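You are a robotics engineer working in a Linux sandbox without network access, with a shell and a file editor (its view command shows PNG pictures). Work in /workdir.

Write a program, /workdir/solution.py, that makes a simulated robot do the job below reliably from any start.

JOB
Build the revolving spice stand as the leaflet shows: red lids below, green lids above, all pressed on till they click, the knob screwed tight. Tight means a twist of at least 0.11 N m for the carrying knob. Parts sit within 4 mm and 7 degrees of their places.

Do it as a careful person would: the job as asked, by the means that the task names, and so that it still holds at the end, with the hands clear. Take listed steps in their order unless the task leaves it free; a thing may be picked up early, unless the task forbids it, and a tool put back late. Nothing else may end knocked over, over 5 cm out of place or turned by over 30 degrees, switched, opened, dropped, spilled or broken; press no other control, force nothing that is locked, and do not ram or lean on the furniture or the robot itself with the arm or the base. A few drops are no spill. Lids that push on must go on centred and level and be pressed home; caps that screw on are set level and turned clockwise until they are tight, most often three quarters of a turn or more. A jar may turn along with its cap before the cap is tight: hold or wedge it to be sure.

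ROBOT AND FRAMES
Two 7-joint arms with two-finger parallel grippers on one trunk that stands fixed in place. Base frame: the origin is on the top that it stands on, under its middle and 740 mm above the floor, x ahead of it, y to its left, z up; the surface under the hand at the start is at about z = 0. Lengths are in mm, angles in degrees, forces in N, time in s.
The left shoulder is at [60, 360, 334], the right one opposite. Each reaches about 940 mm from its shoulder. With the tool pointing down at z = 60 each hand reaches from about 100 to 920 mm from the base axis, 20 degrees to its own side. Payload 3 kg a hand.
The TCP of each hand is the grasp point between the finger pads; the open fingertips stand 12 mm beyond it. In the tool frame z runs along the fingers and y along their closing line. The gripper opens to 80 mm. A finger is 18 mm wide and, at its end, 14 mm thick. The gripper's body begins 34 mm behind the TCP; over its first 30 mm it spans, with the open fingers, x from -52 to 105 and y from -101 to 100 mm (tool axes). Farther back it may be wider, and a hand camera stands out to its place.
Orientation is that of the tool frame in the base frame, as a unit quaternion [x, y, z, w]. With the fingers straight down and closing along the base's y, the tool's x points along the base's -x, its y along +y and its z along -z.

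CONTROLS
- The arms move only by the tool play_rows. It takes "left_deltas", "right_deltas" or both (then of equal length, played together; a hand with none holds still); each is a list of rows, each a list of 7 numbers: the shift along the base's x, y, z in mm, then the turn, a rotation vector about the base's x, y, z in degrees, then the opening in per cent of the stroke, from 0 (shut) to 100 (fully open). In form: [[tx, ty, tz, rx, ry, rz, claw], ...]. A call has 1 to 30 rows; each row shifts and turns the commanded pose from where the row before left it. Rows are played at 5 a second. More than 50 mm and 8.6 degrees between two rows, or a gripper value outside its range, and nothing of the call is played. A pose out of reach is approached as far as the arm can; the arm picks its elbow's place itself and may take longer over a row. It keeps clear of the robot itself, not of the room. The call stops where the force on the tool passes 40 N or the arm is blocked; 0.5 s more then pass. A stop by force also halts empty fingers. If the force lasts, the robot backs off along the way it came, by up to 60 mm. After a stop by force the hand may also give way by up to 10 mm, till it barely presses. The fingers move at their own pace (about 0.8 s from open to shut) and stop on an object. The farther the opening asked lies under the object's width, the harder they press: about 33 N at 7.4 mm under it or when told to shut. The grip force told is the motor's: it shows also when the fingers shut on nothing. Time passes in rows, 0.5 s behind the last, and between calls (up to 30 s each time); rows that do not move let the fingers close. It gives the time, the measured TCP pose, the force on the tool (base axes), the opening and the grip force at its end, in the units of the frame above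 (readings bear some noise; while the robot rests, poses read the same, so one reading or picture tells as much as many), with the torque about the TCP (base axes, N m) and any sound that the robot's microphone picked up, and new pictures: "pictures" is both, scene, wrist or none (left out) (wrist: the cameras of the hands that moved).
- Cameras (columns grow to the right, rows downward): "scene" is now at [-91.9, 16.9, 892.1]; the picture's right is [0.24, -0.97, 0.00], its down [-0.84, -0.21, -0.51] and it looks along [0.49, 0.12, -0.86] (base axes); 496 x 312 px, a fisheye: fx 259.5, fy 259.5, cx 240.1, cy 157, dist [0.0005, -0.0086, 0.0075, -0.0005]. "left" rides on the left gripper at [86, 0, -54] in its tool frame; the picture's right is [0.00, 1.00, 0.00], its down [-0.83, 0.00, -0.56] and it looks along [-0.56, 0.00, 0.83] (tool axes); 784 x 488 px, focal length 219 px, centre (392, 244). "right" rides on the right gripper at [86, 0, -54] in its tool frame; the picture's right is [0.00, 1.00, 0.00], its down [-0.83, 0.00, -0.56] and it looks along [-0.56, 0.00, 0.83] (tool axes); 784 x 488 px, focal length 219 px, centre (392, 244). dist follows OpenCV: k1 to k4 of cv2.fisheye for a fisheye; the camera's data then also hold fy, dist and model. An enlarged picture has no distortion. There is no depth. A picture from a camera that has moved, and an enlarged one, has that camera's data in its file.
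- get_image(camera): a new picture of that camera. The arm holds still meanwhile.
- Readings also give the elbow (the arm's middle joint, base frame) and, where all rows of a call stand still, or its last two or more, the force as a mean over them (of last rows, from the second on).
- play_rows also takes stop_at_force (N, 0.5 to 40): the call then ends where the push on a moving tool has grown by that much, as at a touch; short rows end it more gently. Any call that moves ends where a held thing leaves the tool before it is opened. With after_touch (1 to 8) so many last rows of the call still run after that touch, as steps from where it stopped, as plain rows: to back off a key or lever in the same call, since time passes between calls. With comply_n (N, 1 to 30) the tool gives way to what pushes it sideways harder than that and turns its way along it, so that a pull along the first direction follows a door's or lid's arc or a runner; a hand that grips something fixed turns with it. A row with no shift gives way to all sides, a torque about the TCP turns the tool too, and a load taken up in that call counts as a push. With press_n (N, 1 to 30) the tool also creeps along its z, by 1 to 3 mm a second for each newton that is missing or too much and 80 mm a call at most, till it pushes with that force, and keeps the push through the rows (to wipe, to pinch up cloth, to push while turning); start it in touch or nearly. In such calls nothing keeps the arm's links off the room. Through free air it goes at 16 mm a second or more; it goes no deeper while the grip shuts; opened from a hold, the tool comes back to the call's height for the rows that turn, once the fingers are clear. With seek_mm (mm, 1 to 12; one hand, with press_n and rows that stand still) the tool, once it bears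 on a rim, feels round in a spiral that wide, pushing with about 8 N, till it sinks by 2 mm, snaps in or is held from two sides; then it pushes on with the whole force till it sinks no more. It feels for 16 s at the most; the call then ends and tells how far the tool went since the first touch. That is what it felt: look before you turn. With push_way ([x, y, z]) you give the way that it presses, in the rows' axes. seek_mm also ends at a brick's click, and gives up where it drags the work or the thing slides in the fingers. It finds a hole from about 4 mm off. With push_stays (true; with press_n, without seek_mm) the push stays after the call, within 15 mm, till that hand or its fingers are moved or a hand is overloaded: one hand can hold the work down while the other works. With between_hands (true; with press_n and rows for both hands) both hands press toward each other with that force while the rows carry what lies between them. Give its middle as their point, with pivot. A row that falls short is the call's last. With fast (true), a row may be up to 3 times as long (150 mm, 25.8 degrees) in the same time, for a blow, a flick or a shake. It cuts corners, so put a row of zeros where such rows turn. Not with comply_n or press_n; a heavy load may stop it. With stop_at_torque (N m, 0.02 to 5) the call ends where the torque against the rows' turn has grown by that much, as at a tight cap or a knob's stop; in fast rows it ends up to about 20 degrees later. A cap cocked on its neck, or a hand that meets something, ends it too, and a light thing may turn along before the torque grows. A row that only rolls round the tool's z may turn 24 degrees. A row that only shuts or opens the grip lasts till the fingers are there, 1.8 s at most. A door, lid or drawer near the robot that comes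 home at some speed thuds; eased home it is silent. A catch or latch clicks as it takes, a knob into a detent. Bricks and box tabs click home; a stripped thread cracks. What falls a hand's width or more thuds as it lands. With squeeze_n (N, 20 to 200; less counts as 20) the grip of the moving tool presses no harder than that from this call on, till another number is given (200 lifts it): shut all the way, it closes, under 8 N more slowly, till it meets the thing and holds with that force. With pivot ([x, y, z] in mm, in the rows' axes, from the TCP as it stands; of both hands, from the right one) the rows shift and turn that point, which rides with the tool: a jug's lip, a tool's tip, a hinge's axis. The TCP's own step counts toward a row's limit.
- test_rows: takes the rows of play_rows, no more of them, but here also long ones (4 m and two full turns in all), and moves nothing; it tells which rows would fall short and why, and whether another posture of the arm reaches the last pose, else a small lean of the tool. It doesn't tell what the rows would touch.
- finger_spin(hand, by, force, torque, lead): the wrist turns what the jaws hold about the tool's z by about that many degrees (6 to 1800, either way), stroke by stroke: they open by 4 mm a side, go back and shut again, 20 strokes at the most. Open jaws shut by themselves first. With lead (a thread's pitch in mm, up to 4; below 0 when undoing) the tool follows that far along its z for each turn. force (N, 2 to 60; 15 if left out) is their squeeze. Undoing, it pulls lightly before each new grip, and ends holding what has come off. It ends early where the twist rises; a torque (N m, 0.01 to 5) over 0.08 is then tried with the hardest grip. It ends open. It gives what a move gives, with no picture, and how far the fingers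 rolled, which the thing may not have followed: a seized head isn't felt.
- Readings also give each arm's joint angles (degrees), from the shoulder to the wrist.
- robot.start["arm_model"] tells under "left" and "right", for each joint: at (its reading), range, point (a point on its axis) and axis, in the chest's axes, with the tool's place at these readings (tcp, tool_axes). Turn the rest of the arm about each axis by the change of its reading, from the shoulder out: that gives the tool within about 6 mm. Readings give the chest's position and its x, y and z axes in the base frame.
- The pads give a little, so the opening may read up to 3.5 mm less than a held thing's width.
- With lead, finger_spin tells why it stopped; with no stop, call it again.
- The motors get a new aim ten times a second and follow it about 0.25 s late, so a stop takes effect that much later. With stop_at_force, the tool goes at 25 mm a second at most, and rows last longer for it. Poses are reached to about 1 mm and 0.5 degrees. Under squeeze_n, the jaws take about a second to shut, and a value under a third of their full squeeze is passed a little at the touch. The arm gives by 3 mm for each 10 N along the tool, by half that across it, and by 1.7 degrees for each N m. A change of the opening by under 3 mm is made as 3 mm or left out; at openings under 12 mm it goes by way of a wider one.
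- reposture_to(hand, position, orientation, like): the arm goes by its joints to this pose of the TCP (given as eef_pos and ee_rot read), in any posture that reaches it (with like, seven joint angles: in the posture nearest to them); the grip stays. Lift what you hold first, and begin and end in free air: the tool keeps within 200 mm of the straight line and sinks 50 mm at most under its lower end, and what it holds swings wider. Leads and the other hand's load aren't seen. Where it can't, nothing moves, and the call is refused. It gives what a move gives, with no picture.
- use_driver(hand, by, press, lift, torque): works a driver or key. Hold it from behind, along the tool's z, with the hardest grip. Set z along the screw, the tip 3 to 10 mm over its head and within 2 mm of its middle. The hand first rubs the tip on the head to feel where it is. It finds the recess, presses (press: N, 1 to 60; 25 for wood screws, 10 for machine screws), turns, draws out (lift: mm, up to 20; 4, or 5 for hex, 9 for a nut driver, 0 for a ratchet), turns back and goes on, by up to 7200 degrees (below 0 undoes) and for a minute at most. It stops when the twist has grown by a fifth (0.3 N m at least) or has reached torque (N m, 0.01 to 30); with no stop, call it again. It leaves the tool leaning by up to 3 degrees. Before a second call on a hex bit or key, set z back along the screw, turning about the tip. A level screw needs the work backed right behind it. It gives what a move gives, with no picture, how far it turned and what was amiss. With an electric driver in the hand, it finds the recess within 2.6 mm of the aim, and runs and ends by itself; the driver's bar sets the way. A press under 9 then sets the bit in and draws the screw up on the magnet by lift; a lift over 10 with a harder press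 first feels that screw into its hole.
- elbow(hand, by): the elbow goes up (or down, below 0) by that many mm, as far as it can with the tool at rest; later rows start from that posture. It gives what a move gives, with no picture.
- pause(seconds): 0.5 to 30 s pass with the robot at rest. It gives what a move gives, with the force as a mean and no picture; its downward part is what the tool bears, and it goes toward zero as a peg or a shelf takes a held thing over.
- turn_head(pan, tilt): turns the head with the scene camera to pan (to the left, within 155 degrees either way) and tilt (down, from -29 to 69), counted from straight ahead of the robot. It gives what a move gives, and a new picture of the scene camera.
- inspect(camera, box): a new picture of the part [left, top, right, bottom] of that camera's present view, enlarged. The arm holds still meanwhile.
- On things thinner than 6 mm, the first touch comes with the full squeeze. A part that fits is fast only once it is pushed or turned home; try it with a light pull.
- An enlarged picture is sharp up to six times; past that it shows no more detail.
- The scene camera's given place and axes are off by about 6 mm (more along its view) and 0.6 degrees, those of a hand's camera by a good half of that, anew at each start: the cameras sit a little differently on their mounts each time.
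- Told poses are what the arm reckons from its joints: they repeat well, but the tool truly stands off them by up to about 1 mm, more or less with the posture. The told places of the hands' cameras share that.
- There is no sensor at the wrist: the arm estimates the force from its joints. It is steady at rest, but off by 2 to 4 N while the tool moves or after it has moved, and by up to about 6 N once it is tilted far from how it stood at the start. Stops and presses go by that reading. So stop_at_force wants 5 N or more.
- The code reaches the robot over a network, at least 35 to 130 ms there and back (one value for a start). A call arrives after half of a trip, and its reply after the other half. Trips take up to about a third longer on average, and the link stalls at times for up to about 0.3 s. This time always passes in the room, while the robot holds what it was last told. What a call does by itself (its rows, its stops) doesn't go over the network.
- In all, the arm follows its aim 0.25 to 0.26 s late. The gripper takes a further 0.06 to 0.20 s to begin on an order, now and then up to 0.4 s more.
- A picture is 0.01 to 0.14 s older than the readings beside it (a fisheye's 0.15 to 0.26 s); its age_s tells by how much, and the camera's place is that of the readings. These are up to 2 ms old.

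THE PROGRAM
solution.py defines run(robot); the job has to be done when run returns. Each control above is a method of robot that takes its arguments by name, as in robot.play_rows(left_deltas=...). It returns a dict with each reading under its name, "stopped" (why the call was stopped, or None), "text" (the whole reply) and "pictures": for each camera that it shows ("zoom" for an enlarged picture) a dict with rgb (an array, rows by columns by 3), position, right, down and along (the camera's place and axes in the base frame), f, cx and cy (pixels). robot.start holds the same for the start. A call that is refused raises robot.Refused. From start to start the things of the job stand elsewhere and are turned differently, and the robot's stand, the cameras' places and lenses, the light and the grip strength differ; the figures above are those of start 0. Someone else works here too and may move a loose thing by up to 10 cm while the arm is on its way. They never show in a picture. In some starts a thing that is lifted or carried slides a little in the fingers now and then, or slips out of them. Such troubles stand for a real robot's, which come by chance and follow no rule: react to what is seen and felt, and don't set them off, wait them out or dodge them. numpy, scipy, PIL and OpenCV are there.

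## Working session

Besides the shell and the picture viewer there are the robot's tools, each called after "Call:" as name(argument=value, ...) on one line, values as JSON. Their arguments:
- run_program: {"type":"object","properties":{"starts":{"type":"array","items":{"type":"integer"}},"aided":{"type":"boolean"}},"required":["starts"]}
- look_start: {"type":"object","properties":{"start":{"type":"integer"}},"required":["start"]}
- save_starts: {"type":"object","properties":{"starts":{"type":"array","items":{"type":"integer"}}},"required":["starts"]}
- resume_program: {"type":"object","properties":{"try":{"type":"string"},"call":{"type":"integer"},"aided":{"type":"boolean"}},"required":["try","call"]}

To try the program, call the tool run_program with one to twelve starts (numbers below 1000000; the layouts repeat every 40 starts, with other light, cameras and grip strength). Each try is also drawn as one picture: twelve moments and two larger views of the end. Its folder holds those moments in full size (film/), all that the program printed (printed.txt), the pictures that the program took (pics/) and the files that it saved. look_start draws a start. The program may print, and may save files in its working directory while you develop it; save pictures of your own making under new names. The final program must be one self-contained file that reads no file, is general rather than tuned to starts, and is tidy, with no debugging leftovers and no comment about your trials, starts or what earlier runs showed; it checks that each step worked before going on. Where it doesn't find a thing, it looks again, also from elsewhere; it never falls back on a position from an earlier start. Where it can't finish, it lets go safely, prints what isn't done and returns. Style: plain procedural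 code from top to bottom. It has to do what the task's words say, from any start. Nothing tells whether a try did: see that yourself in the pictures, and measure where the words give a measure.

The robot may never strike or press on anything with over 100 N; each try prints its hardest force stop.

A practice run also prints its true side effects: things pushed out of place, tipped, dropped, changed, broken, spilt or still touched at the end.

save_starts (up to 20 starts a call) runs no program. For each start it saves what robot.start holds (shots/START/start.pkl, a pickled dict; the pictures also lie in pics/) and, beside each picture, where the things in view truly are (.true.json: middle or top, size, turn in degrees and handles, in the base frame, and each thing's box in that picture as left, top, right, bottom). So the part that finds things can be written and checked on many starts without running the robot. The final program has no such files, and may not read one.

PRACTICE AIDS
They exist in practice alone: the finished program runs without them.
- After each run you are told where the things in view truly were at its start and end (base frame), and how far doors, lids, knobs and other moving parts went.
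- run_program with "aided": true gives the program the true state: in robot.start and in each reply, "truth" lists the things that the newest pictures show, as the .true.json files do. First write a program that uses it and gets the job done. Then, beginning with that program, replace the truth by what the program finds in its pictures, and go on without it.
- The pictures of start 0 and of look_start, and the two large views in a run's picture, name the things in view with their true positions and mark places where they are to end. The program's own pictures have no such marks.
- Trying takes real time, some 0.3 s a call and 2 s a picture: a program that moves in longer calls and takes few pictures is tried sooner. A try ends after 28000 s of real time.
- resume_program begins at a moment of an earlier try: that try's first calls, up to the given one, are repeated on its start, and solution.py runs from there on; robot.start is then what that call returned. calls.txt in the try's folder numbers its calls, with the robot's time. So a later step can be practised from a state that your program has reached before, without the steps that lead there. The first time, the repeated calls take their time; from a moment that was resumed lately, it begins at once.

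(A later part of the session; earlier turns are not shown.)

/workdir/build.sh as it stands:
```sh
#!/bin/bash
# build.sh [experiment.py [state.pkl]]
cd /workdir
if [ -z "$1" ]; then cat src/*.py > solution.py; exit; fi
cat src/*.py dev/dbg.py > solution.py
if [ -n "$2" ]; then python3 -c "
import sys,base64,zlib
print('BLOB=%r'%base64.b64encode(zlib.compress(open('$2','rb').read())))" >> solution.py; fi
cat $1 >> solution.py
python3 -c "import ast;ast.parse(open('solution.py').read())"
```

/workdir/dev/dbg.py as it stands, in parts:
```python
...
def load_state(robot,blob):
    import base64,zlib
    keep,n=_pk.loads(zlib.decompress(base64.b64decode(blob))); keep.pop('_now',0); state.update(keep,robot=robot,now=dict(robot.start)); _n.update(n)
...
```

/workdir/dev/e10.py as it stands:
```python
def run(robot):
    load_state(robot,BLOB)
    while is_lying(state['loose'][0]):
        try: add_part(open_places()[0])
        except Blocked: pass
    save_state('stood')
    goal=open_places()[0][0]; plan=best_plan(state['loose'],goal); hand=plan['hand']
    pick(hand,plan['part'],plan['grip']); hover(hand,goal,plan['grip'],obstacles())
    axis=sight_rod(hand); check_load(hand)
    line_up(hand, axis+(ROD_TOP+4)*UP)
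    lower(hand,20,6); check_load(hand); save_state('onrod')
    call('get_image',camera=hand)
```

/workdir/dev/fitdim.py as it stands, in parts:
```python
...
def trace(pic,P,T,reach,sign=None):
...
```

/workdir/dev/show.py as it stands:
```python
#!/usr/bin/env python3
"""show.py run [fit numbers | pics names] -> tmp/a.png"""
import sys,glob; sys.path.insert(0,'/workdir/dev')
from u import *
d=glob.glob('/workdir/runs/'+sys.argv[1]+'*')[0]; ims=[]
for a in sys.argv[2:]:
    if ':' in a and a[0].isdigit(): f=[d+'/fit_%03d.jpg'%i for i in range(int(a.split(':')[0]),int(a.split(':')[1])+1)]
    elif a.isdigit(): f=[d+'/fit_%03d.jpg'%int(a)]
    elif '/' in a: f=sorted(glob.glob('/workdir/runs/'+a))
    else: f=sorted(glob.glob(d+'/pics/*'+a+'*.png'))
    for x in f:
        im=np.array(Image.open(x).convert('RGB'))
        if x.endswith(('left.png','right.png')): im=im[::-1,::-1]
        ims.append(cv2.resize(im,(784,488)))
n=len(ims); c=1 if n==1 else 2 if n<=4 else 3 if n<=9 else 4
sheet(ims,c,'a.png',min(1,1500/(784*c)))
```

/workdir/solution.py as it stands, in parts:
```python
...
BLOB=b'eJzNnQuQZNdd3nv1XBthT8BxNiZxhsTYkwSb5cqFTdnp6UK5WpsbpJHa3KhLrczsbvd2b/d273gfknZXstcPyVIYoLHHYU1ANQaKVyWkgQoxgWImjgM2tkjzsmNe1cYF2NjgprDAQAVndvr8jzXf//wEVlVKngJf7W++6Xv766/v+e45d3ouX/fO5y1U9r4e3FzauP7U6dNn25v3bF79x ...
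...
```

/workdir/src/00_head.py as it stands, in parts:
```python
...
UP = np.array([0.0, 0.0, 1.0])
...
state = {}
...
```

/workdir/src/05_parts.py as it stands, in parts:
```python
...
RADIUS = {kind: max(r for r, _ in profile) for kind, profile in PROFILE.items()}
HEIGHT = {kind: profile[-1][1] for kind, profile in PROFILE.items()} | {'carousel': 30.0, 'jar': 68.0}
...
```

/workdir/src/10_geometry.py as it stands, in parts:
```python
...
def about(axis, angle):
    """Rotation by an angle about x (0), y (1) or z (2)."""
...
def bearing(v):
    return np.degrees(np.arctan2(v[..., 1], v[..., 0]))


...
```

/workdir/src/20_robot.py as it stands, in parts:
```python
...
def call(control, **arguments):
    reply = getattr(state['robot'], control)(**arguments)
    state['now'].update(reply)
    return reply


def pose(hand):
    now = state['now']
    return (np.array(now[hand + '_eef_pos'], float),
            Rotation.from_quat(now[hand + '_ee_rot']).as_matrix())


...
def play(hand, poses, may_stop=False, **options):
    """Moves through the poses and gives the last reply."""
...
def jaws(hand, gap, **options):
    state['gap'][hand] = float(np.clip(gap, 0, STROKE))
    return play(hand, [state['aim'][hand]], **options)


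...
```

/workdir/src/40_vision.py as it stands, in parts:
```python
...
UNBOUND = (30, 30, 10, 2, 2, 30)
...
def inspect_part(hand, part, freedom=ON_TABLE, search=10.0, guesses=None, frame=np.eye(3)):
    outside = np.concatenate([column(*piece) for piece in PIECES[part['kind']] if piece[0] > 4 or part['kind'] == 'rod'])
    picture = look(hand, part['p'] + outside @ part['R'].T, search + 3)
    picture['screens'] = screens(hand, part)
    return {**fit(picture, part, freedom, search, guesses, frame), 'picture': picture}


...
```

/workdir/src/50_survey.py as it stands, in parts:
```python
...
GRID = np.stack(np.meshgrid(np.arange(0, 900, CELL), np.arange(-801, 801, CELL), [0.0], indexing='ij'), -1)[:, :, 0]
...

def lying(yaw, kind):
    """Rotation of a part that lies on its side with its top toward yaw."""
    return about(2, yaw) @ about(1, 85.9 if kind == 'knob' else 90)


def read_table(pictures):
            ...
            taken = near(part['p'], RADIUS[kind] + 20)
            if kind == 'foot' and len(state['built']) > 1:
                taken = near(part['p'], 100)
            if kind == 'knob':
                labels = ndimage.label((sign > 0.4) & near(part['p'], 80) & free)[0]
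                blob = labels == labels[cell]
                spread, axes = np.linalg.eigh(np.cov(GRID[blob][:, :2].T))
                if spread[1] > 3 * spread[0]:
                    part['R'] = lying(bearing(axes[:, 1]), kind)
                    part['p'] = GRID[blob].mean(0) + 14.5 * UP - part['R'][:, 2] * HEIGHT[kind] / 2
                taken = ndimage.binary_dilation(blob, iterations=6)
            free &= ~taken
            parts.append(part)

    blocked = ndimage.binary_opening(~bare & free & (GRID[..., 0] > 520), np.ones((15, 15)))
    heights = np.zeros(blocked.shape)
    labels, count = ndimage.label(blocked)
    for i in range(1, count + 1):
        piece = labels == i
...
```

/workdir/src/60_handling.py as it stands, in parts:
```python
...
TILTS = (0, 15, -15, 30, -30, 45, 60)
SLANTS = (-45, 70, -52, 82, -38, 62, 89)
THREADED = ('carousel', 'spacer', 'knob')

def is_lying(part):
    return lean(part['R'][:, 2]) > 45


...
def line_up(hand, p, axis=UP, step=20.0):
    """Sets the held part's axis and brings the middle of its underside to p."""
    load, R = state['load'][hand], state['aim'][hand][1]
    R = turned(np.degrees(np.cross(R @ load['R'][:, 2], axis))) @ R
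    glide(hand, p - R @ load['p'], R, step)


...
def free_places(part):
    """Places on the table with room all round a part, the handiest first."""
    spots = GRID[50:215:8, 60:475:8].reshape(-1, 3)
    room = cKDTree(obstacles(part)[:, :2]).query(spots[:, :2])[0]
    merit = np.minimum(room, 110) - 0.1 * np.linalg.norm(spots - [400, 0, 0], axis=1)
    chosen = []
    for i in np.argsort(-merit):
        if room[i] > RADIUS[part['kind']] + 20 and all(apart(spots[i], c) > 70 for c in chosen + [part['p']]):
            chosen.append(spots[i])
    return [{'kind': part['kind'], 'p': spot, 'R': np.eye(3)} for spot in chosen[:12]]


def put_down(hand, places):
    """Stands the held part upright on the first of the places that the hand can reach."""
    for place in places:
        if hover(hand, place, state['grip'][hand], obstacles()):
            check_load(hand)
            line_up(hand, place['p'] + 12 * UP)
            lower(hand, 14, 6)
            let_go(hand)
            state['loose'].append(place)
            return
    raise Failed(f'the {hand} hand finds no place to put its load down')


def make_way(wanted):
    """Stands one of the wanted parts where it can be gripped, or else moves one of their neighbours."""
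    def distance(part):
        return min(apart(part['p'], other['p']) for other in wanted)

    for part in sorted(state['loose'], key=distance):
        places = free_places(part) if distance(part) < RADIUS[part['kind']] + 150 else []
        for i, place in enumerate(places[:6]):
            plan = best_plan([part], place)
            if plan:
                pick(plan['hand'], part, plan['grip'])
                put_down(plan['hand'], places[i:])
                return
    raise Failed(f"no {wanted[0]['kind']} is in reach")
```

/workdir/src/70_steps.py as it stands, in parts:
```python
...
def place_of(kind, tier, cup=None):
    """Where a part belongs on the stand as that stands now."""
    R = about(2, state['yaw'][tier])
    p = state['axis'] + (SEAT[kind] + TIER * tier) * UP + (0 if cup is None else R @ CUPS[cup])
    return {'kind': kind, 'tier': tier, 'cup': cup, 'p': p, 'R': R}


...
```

```bash
cd /workdir && python3 - <<'E'
p='/workdir/src/60_handling.py'; s=open(p).read()
s=s.replace("SLANTS = (-45, 70, -52, 82, -38, 62, 89)\n","SLANTS = (-45, 70, -52, 82, 62, 89, -86)\n")
s=s.replace("""    return [{'kind': part['kind'], 'p': spot, 'R': np.eye(3)} for spot in chosen[:12]]
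""","""    places = [{'kind': part['kind'], 'p': spot, 'R': np.eye(3)} for spot in chosen[:8]]
    return places + [lying(part['kind'], spot, bearing(spot - state['axis'])) for spot in chosen[:8] if is_lying(part)]
""")
s=s.replace('''    """Stands the held part upright on the first of the places that the hand can reach."""''','''    """Sets the held part on the first of the places that the hand can reach."""''')
s=s.replace("line_up(hand, place['p'] + 12 * UP)","line_up(hand, place['p'] + 12 * UP, place['R'][:, 2])")
s=s.replace("enumerate(places[:6])","enumerate(places)")
open(p,'w').write(s)
p='/workdir/src/50_survey.py'; s=open(p).read()
s=s.replace('''def lying(yaw, kind):
    """Rotation of a part that lies on its side with its top toward yaw."""
    return about(2, yaw) @ about(1, 85.9 if kind == 'knob' else 90)
''','''def lying(kind, spot, yaw):
    """A part that lies on its side with its middle over a spot and its top toward yaw."""
    R = about(2, yaw) @ about(1, 85.9 if kind == 'knob' else 90)
    height = 14.5 if kind == 'knob' else RADIUS[kind]
    return {'kind': kind, 'p': spot + height * UP - R[:, 2] * HEIGHT[kind] / 2, 'R': R}
''')
s=s.replace("""                    part['R'] = lying(bearing(axes[:, 1]), kind)
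                    part['p'] = GRID[blob].mean(0) + 14.5 * UP - part['R'][:, 2] * HEIGHT[kind] / 2
""","""                    middle = GRID[blob].mean(0)
                    skew = (((GRID[blob] - middle)[:, :2] @ axes[:, 1]) ** 3).mean()
                    part.update(lying(kind, middle, bearing(-skew * axes[:, 1])))
""")
open(p,'w').write(s)
E
./build.sh dev/e10.py runs/021_start2/failed_575.pkl
```

```text
(no output)
```

Call:
resume_program(try="021_start2", call=575)

```text
start 2: the program ran to its end; ended at 766 s after 55 calls; force stops 0; side effects: spice knob is still touched; picture: runs/023_start2/film.png
truly, at the start (base frame, mm): spice stand foot middle [359.0, 66.0, 81.0], turned -9.0 degrees; jar carousel middle [483.0, 268.0, 15.0], turned -89.0 degrees; spice jar middle [222.0, 469.0, 34.0], turned -95.0 degrees; spice jar middle [348.0, 210.0, 34.0], turned 175.0 degrees; spice jar middle [306.0, 346.0, 34.0], turned 166.0 degrees; spice jar middle [497.0, 461.0, 34.0], turned -19.0 degrees; jar carousel middle [659.0, -108.0, 15.0], turned -109.0 degrees; spice jar middle [493.0, -170.0, 34.0], turned -64.0 degrees; spice jar middle [333.0, -414.0, 34.0], turned 71.0 degrees; spice jar middle [516.0, -342.0, 34.0], turned 128.0 degrees; spice jar middle [450.0, -436.0, 34.0], turned 79.0 degrees; spacer tube middle [553.0, 401.0, 35.0], turned -120.0 degrees; jar lid middle [544.0, 42.0, 9.0], turned -7.0 degrees; jar lid middle [100.0, 37.0, 9.0], turned 68.0 degrees; jar lid middle [126.0, 199.0, 9.0], turned -4.0 degrees; jar lid middle [292.0, -188.0, 9.0], turned -68.0 degrees
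truly, at the end (base frame, mm): spice stand foot middle [359.0, 66.0, 81.0], turned -9.0 degrees; jar carousel middle [359.0, 66.0, 135.0], turned -69.0 degrees; spice jar middle [407.0, 44.0, 158.0], turned -179.0 degrees; spice jar middle [337.0, 18.0, 158.0], turned 165.0 degrees; spice jar middle [334.0, 19.0, 58.0], turned 155.0 degrees; spice jar middle [309.0, 88.0, 158.0], turned -164.0 degrees; jar carousel middle [358.0, 67.0, 35.0], turned -72.0 degrees; spice jar middle [310.0, 91.0, 58.0], turned 45.0 degrees; spice jar middle [382.0, 115.0, 58.0], turned 175.0 degrees; spice jar middle [380.0, 115.0, 158.0], turned 144.0 degrees; jar lid middle [382.0, 115.0, 91.0], turned 26.0 degrees; jar lid middle [309.0, 88.0, 191.0], turned 117.0 degrees; jar lid middle [337.0, 18.0, 191.0], turned 97.0 degrees; jar lid middle [380.0, 115.0, 191.0], turned 36.0 degrees; jar lid middle [407.0, 45.0, 191.0], turned 64.0 degrees; carrying knob middle [359.0, 66.0, 197.0], turned -16.0 degrees
```

```bash
cd /workdir && cat > dev/t.sh <<'E'
#!/bin/bash
# t.sh run pattern
d=$(ls -d /workdir/runs/$1*| head -1)
grep -E "${2:-.}" $d/trace.txt | sed -E 's/ +/ /g; s/\[ /[/g; s/ \]/]/g; s/ moved/ mv/; s/the force on the tool changed.*got/TOUCH/; s/play_rows //; s/ match//' | cut -c1-${W:-150}
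E
chmod +x dev/t.sh; dev/t.sh 023 'PICK|LOWER|FAILED|heard|fit|test_rows|SAVED'; dev/show.py 023 151:159
```

```text
[575 t=690] PICK knob right [372.96 -155.39 11.09] tilt -86 cpu 8
[579 t=702] fit 151 knob 0.56 p [372.94 -149.09 11.45] mv [-0.02 6.31 0.36] turn [0. 0. -0.23]
[587 t=716] fit 152 knob 0.65 p [424.06 -81.39 85.68] mv [-0.07 1.74 0.44] turn [-0.01 -2.43 0.86]
[589 t=719] LOWER knob by 14 (6,) rel [63.08 -147.63 11.3] True lag 0.0
[591 t=721] PICK knob right [422.95 -81.56 11.74] tilt -45 cpu 9
[595 t=726] fit 153 knob 0.71 p [418.17 -82.41 11.2] mv [-4.78 -0.85 -0.54] turn [0. 0. -1.46]
[603 t=738] fit 154 knob 0.89 p [511.04 -68.35 73.16] mv [0.79 -1.38 1.] turn [0.08 -1.32 -0.71]
[605 t=741] LOWER knob by 14 (6,) rel [150.71 -135.33 -0.36] True lag 0.0
[607 t=744] SAVED stood
[607 t=744] PICK knob right [510. -69. 0.] tilt 0 cpu 10
[611 t=748] fit 155 knob 0.68 p [510.85 -69.47 -0.44] mv [0.85 -0.47 -0.44] turn [0. -0. -0.24]
[622 t=761] fit 156 carousel 0.75 p [359.24 66.07 119.79] mv [-0.83 -0.49 -0.21] turn [0.1 0.04 -0.11]
[623 t=761] fit 157 rod 0.76 p [359.57 66.01 0.03] mv [0.33 -0.06 0.03] turn [-0. -0. 0.]
[626 t=764] fit 158 knob 0.87 p [359.88 66.55 193.] mv [0.01 -0.17 -0.04] turn [-0.34 -0.33 -0.03]
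[628 t=766] LOWER knob by 20 (6,) rel [0.41 -0.38 157.7] True lag 0.0
[629 t=766] fit 159 knob 0.76 p [359.69 65.99 157.75] mv [-0.28 -0.14 -0.05] turn [0.12 -0.18 -0.]
[629 t=766] SAVED onrod
```

View /workdir/tmp/a.png

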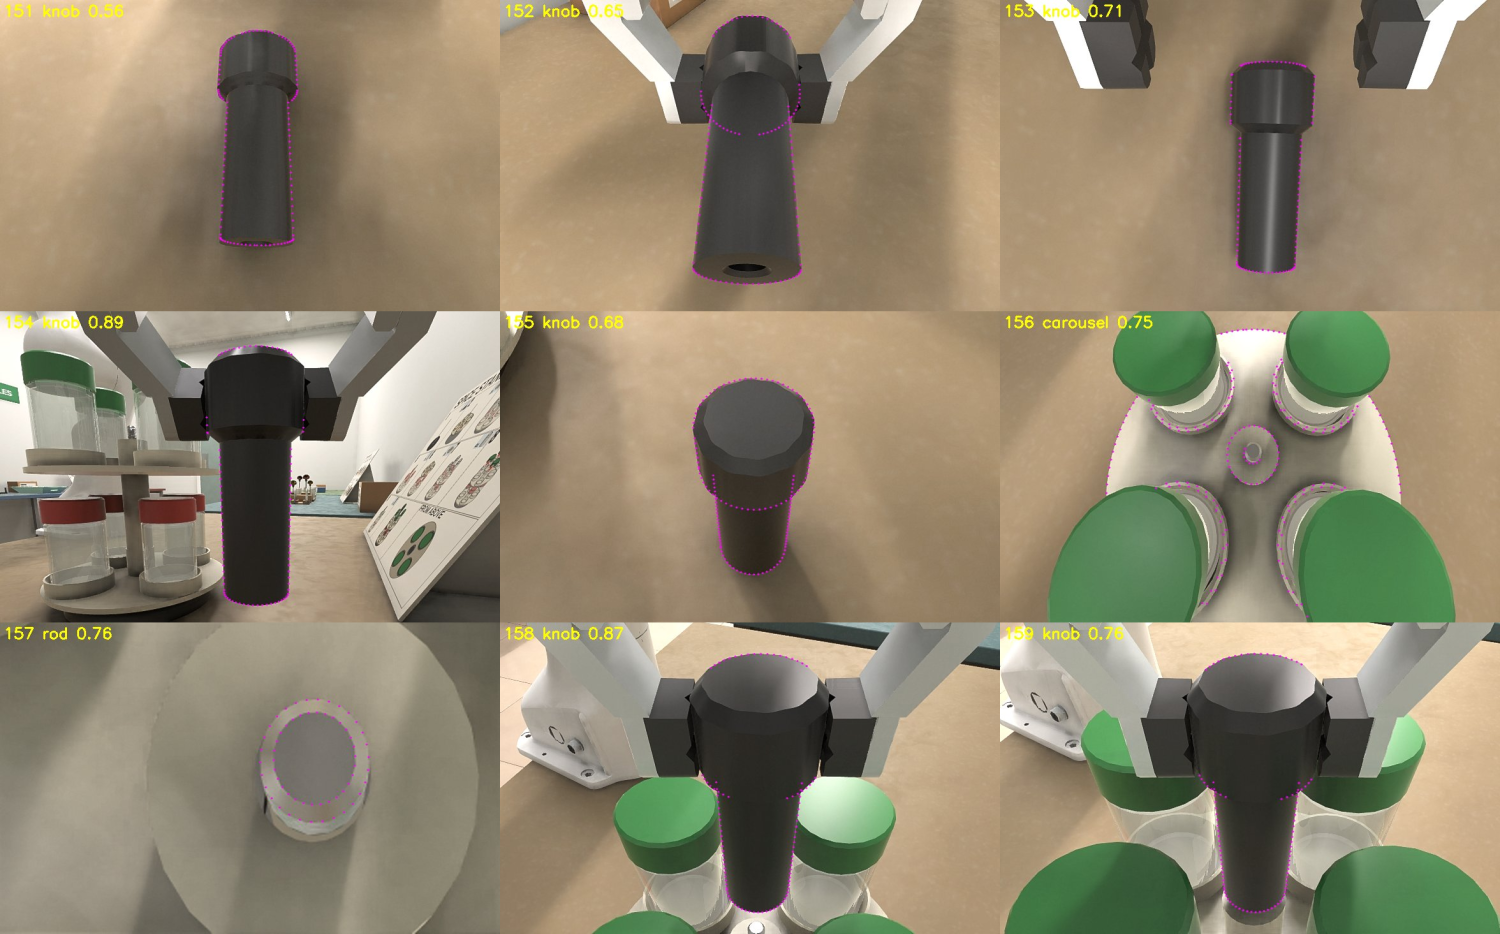

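```bash
cd /workdir && cat > dev/e11.py <<'E'
def run(robot):
    load_state(robot,BLOB)
    hand='right'; state['load'][hand]=None
    for i in range(4):
        r=call('finger_spin', hand=hand, by=1080, force=15, torque=0.16, lead=1.25)
        print(r['stopped'],'|',[l for l in r['text'].split('\n') if not l.startswith(('left_','chest','head','right_j','right_el'))], [k for k in r if not k.startswith(('left','right'))])
        state['aim'][hand]=pose(hand)
        inspect_part(hand,place_of('knob',1),UNBOUND,8,[(place_of('knob',1)['p']+h*UP,np.eye(3)) for h in range(0,9,2)])
        if r['stopped']: break
E
./build.sh dev/e11.py runs/023_start2/onrod.pkl
```

```text
(no output)
```

Call:
resume_program(try="023_start2", call=629)

```text
start 2: the program ran to its end; ended at 931 s after 6 calls; force stops 0; side effects: none; picture: runs/024_start2/film.png
truly, at the start (base frame, mm): spice stand foot middle [359.0, 66.0, 81.0], turned -9.0 degrees; jar carousel middle [483.0, 268.0, 15.0], turned -89.0 degrees; spice jar middle [222.0, 469.0, 34.0], turned -95.0 degrees; spice jar middle [348.0, 210.0, 34.0], turned 175.0 degrees; spice jar middle [306.0, 346.0, 34.0], turned 166.0 degrees; spice jar middle [497.0, 461.0, 34.0], turned -19.0 degrees; jar carousel middle [659.0, -108.0, 15.0], turned -109.0 degrees; spice jar middle [493.0, -170.0, 34.0], turned -64.0 degrees; spice jar middle [333.0, -414.0, 34.0], turned 71.0 degrees; spice jar middle [516.0, -342.0, 34.0], turned 128.0 degrees; spice jar middle [450.0, -436.0, 34.0], turned 79.0 degrees; spacer tube middle [553.0, 401.0, 35.0], turned -120.0 degrees; jar lid middle [544.0, 42.0, 9.0], turned -7.0 degrees; jar lid middle [100.0, 37.0, 9.0], turned 68.0 degrees; jar lid middle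 [126.0, 199.0, 9.0], turned -4.0 degrees; jar lid middle [292.0, -188.0, 9.0], turned -68.0 degrees
truly, at the end (base frame, mm): spice stand foot middle [359.0, 67.0, 81.0], turned -11.0 degrees; jar carousel middle [359.0, 67.0, 135.0], turned -71.0 degrees; spice jar middle [406.0, 44.0, 158.0], turned 179.0 degrees; spice jar middle [335.0, 20.0, 158.0], turned 163.0 degrees; spice jar middle [333.0, 21.0, 58.0], turned 153.0 degrees; spice jar middle [309.0, 90.0, 158.0], turned -166.0 degrees; jar carousel middle [358.0, 67.0, 35.0], turned -73.0 degrees; spice jar middle [310.0, 93.0, 58.0], turned 43.0 degrees; spice jar middle [383.0, 116.0, 58.0], turned 173.0 degrees; spice jar middle [381.0, 115.0, 158.0], turned 142.0 degrees; jar lid middle [383.0, 116.0, 91.0], turned 24.0 degrees; jar lid middle [309.0, 90.0, 191.0], turned 115.0 degrees; jar lid middle [335.0, 20.0, 191.0], turned 95.0 degrees; jar lid middle [381.0, 115.0, 191.0], turned 34.0 degrees; jar lid middle [406.0, 44.0, 191.0], turned 62.0 degrees; carrying knob middle [359.0, 67.0, 189.0], turned -12.0 degrees
None | ['t: 832.0', 'right_eef_pos: [358.9, 66.0, 221.7]', 'right_ee_rot: [0.328, 0.945, -0.005, 0.005]', 'right_ft_force: [2.3, -1.5, 0.5]', 'right_mean force: [2.29, -1.41, 0.55]', 'right_ft_torque: [0.32, 0.46, 0.12]', 'right_opening: 48.5', 'right_grip_force: 0.1', 'fingers rolled: 1050.0', 'strokes: 7'] ['stopped', 'text', 't', 'chest position', 'chest axes', 'head pan, tilt', 'fingers rolled', 'strokes', 'pictures']
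None | ['t: 895.8', 'right_eef_pos: [359.1, 66.6, 218.1]', 'right_ee_rot: [0.331, 0.944, -0.003, -0.004]', 'right_ft_force: [0.9, -2.4, 0.3]', 'right_mean force: [0.91, -2.09, -0.21]', 'right_ft_torque: [0.53, 0.2, 0.15]', 'right_opening: 48.4', 'right_grip_force: 0.0', 'fingers rolled: 900.0', 'strokes: 6'] ['stopped', 'text', 't', 'chest position', 'chest axes', 'head pan, tilt', 'fingers rolled', 'strokes', 'pictures']
the twist at the wrist rose to the torque asked for | ['t: 931.2', 'right_eef_pos: [359.3, 66.6, 216.9]', 'right_ee_rot: [0.811, -0.586, -0.001, 0.004]', 'right_ft_force: [1.4, -0.7, -0.9]', 'right_mean force: [1.44, -0.76, -0.92]', 'right_ft_torque: [0.1, 0.33, 0.26]', 'right_opening: 48.7', 'right_grip_force: 0.0', 'fingers rolled: 184.0', 'strokes: 4', 'stopped: the twist at the wrist rose to the torque asked for'] ['stopped', 'text', 't', 'chest position', 'chest axes', 'head pan, tilt', 'fingers rolled', 'strokes', 'pictures']
```

```bash
cd /workdir; dev/t.sh 024 'fit'; dev/show.py 024 160:162; grep -ril "torque\|twist" runs/024_start2 | head; cat runs/024_start2/calls.txt | tail -7
```

```text
[631 t=832] fit 160 knob 0.75 p [360.96 64.95 154.35] mv [1.71 -1.11 4.35] turn [-0.2 -1.42 -65.8]
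[633 t=896] fit 161 knob 0.75 p [361.26 64.71 151.11] mv [2.01 -1.36 1.11] turn [-0.28 -1.75 -65.39]
[635 t=931] fit 162 knob 0.66 p [359.74 65.02 150.75] mv [0.5 -1.05 0.75] turn [-0.96 -0.63 -66.08]
runs/024_start2/solution.py
runs/024_start2/trace.txt
runs/024_start2/printed.txt
629 766.0 s inspect
630 832.0 s finger_spin
631 832.1 s inspect
632 895.8 s finger_spin
633 895.9 s inspect
634 931.2 s finger_spin
635 931.3 s inspect
```

View /workdir/runs/024_start2/film.png

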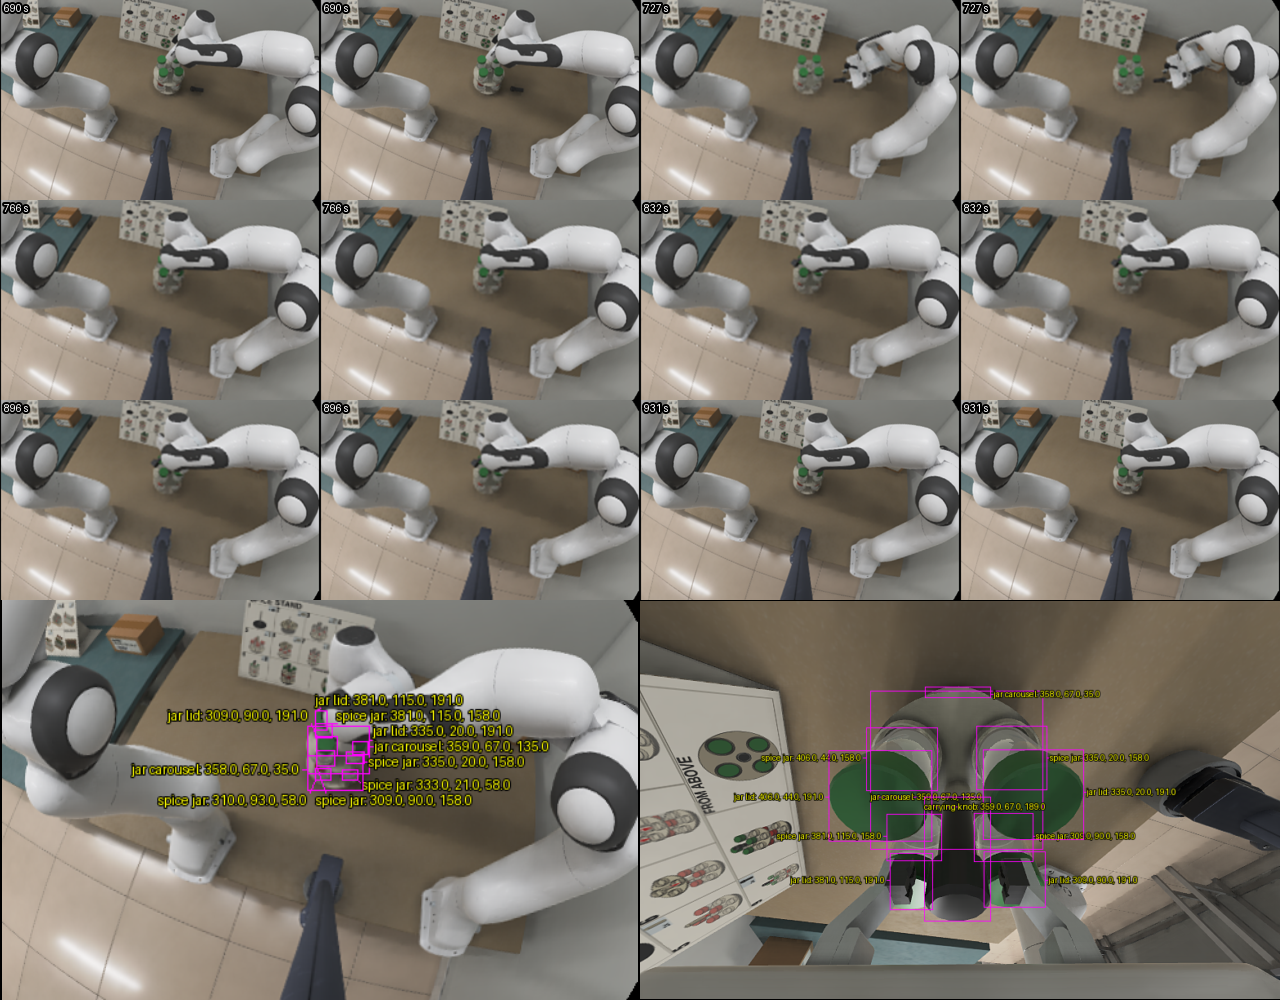

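```bash
cd /workdir && cat > dev/e11.py <<'E'
def run(robot):
    load_state(robot,BLOB)
    hand='right'; state['load'][hand]=None; state['aim'][hand]=pose(hand); state['gap'][hand]=48
    def tz(tag):
        r=call('pause',seconds=0.5); print(tag,'yaw %.1f'%bearing(pose(hand)[1][:,0]),r['right_ft_torque'][2],r['right_ft_force'],r['right_opening'],end=' | ')
    def twist(a):
        p,R=state['aim'][hand]; r=play(hand,[(p,about(2,-a)@R)],may_stop=True)
        if 'heard' in r['text']: print(r['text'][-200:])
    tz('open'); twist(-4); tz('free back'); twist(2); tz('free fwd'); twist(2); tz('free fwd'); print()
    jaws(hand,0); tz('shut'); print()
    for i in range(10):
        twist(1 if i<4 else 3); tz(i)
    print()
    jaws(hand,48); tz('open'); twist(2); tz('free fwd')
E
./build.sh dev/e11.py runs/023_start2/onrod.pkl
```

```text
(no output)
```

Call:
resume_program(try="024_start2", call=635)

```text
start 2: the program ran to its end; ended at 963 s after 33 calls; force stops 0; side effects: none; picture: runs/025_start2/film.png
truly, at the start (base frame, mm): spice stand foot middle [359.0, 66.0, 81.0], turned -9.0 degrees; jar carousel middle [483.0, 268.0, 15.0], turned -89.0 degrees; spice jar middle [222.0, 469.0, 34.0], turned -95.0 degrees; spice jar middle [348.0, 210.0, 34.0], turned 175.0 degrees; spice jar middle [306.0, 346.0, 34.0], turned 166.0 degrees; spice jar middle [497.0, 461.0, 34.0], turned -19.0 degrees; jar carousel middle [659.0, -108.0, 15.0], turned -109.0 degrees; spice jar middle [493.0, -170.0, 34.0], turned -64.0 degrees; spice jar middle [333.0, -414.0, 34.0], turned 71.0 degrees; spice jar middle [516.0, -342.0, 34.0], turned 128.0 degrees; spice jar middle [450.0, -436.0, 34.0], turned 79.0 degrees; spacer tube middle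 [553.0, 401.0, 35.0], turned -120.0 degrees; jar lid middle [544.0, 42.0, 9.0], turned -7.0 degrees; jar lid middle [100.0, 37.0, 9.0], turned 68.0 degrees; jar lid middle [126.0, 199.0, 9.0], turned -4.0 degrees; jar lid middle [292.0, -188.0, 9.0], turned -68.0 degrees
truly, at the end (base frame, mm): jar carousel middle [359.0, 68.0, 135.0], turned -83.0 degrees; spice jar middle [400.0, 35.0, 158.0], turned 167.0 degrees; spice jar middle [325.0, 27.0, 158.0], turned 150.0 degrees; spice jar middle [323.0, 28.0, 58.0], turned 141.0 degrees; spice jar middle [315.0, 101.0, 158.0], turned -179.0 degrees; jar carousel middle [358.0, 68.0, 35.0], turned -86.0 degrees; spice jar middle [317.0, 104.0, 58.0], turned 31.0 degrees; spice jar middle [393.0, 110.0, 58.0], turned 161.0 degrees; spice jar middle [391.0, 110.0, 158.0], turned 129.0 degrees; jar lid middle [393.0, 110.0, 91.0], turned 12.0 degrees; jar lid middle [315.0, 101.0, 191.0], turned 102.0 degrees; jar lid middle [325.0, 27.0, 191.0], turned 82.0 degrees; jar lid middle [391.0, 110.0, 191.0], turned 22.0 degrees; jar lid middle [400.0, 35.0, 191.0], turned 49.0 degrees; carrying knob middle [359.0, 68.0, 189.0], turned -32.0 degrees; leaflet middle [698.0, 272.0, 133.0], turned -92.0 degrees
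open yaw -71.8 0.26 [1.4, -0.8, -0.9] 48.7 | free back yaw -67.7 0.31 [1.0, -0.5, 0.0] 48.7 | free fwd yaw -69.6 0.31 [0.4, -1.5, 0.5] 48.7 | free fwd yaw -71.4 0.28 [0.7, -1.9, -0.1] 48.7 | 
shut yaw -71.8 0.14 [0.3, -1.6, 0.6] 31.7 | 
0 yaw -72.6 0.29 [-0.4, -1.6, 0.5] 31.7 | 1 yaw -73.4 0.4 [-0.2, -1.2, 1.0] 31.7 | 2 yaw -74.7 0.33 [0.5, -1.5, 0.0] 31.7 | 3 yaw -75.5 0.36 [0.0, -1.1, 0.4] 31.7 | 4 yaw -78.6 0.3 [1.1, -2.3, -0.1] 31.7 | 5 yaw -80.9 0.44 [0.8, -1.8, -0.3] 31.7 | 6 yaw -84.0 0.69 [1.7, -2.0, 0.6] 31.7 | 7 yaw -87.2 0.49 [2.7, -0.4, 0.5] 31.8 | 8 yaw -89.7 0.7 [0.8, -1.9, 0.8] 31.8 | 9 yaw -93.0 0.59 [1.7, -1.0, -0.4] 31.8 | 
open yaw -93.8 0.26 [1.8, 0.1, -1.8] 47.9 | free fwd yaw -95.6 -0.02 [2.1, -0.3, -1.7] 47.9 |
```

```bash
cd /workdir && cat > dev/e11.py <<'E'
def run(robot):
    load_state(robot,BLOB)
    r=call('finger_spin', hand='right', by=360, force=15, torque=0.06, lead=1.25)
    print(r['stopped'],r['fingers rolled'],r['strokes'])
E
./build.sh dev/e11.py runs/023_start2/onrod.pkl
```

```text
(no output)
```

Call:
resume_program(try="024_start2", call=633)

```text
start 2: the program ran to its end; ended at 952 s after 1 calls; force stops 0; side effects: none; picture: runs/026_start2/film.png
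truly, at the start (base frame, mm): spice stand foot middle [359.0, 66.0, 81.0], turned -9.0 degrees; jar carousel middle [483.0, 268.0, 15.0], turned -89.0 degrees; spice jar middle [222.0, 469.0, 34.0], turned -95.0 degrees; spice jar middle [348.0, 210.0, 34.0], turned 175.0 degrees; spice jar middle [306.0, 346.0, 34.0], turned 166.0 degrees; spice jar middle [497.0, 461.0, 34.0], turned -19.0 degrees; jar carousel middle [659.0, -108.0, 15.0], turned -109.0 degrees; spice jar middle [493.0, -170.0, 34.0], turned -64.0 degrees; spice jar middle [333.0, -414.0, 34.0], turned 71.0 degrees; spice jar middle [516.0, -342.0, 34.0], turned 128.0 degrees; spice jar middle [450.0, -436.0, 34.0], turned 79.0 degrees; spacer tube middle [553.0, 401.0, 35.0], turned -120.0 degrees; jar lid middle [544.0, 42.0, 9.0], turned -7.0 degrees; jar lid middle [100.0, 37.0, 9.0], turned 68.0 degrees; jar lid middle [126.0, 199.0, 9.0], turned -4.0 degrees; jar lid middle [292.0, -188.0, 9.0], turned -68.0 degrees
truly, at the end (base frame, mm): jar carousel middle [359.0, 66.0, 135.0], turned -69.0 degrees; spice jar middle [407.0, 44.0, 158.0], turned -179.0 degrees; spice jar middle [337.0, 18.0, 158.0], turned 165.0 degrees; spice jar middle [334.0, 19.0, 58.0], turned 154.0 degrees; spice jar middle [309.0, 88.0, 158.0], turned -164.0 degrees; jar carousel middle [358.0, 67.0, 35.0], turned -72.0 degrees; spice jar middle [310.0, 91.0, 58.0], turned 45.0 degrees; spice jar middle [382.0, 115.0, 58.0], turned 175.0 degrees; spice jar middle [380.0, 115.0, 158.0], turned 144.0 degrees; jar lid middle [382.0, 115.0, 91.0], turned 26.0 degrees; jar lid middle [309.0, 88.0, 191.0], turned 117.0 degrees; jar lid middle [337.0, 18.0, 191.0], turned 97.0 degrees; jar lid middle [380.0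, 115.0, 191.0], turned 36.0 degrees; jar lid middle [407.0, 44.0, 191.0], turned 63.0 degrees; carrying knob middle [359.0, 66.0, 189.0], turned 0.0 degrees; leaflet middle [698.0, 272.0, 133.0], turned -92.0 degrees
the twist at the wrist rose to the torque asked for 183.0 7
```

```bash
cd /workdir && cat > dev/e11.py <<'E'
def run(robot):
    load_state(robot,BLOB)
    for i in range(2):
        r=call('finger_spin', hand='right', by=360 if i==0 else 30, force=15, torque=0.22, lead=1.25)
        print(r['stopped'],r['fingers rolled'],r['strokes'],'heard' in r['text'])
E
./build.sh dev/e11.py runs/023_start2/onrod.pkl
```

```text
(no output)
```

Call:
resume_program(try="024_start2", call=633)

```text
start 2: the program ran to its end; ended at 945 s after 2 calls; force stops 0; side effects: none; picture: runs/027_start2/film.png
truly, at the start (base frame, mm): spice stand foot middle [359.0, 66.0, 81.0], turned -9.0 degrees; jar carousel middle [483.0, 268.0, 15.0], turned -89.0 degrees; spice jar middle [222.0, 469.0, 34.0], turned -95.0 degrees; spice jar middle [348.0, 210.0, 34.0], turned 175.0 degrees; spice jar middle [306.0, 346.0, 34.0], turned 166.0 degrees; spice jar middle [497.0, 461.0, 34.0], turned -19.0 degrees; jar carousel middle [659.0, -108.0, 15.0], turned -109.0 degrees; spice jar middle [493.0, -170.0, 34.0], turned -64.0 degrees; spice jar middle [333.0, -414.0, 34.0], turned 71.0 degrees; spice jar middle [516.0, -342.0, 34.0], turned 128.0 degrees; spice jar middle [450.0, -436.0, 34.0], turned 79.0 degrees; spacer tube middle [553.0, 401.0, 35.0], turned -120.0 degrees; jar lid middle [544.0, 42.0, 9.0], turned -7.0 degrees; jar lid middle [100.0, 37.0, 9.0], turned 68.0 degrees; jar lid middle [126.0, 199.0, 9.0], turned -4.0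 degrees; jar lid middle [292.0, -188.0, 9.0], turned -68.0 degrees
truly, at the end (base frame, mm): jar carousel middle [359.0, 68.0, 135.0], turned -75.0 degrees; spice jar middle [405.0, 40.0, 158.0], turned 175.0 degrees; spice jar middle [332.0, 22.0, 158.0], turned 158.0 degrees; spice jar middle [329.0, 23.0, 58.0], turned 150.0 degrees; spice jar middle [312.0, 95.0, 158.0], turned -171.0 degrees; jar carousel middle [359.0, 68.0, 35.0], turned -78.0 degrees; spice jar middle [313.0, 97.0, 58.0], turned 40.0 degrees; spice jar middle [388.0, 113.0, 58.0], turned 170.0 degrees; spice jar middle [386.0, 114.0, 158.0], turned 137.0 degrees; jar lid middle [388.0, 113.0, 91.0], turned 21.0 degrees; jar lid middle [312.0, 95.0, 191.0], turned 110.0 degrees; jar lid middle [332.0, 22.0, 191.0], turned 90.0 degrees; jar lid middle [386.0, 114.0, 191.0], turned 29.0 degrees; jar lid middle [405.0, 40.0, 191.0], turned 57.0 degrees; carrying knob middle [359.0, 68.0, 189.0], turned -23.0 degrees; leaflet middle [698.0, 272.0, 133.0], turned -92.0 degrees
the twist at the wrist rose to the torque asked for 220.0 4 False
the twist at the wrist rose to the torque asked for 1.0 2 False
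```

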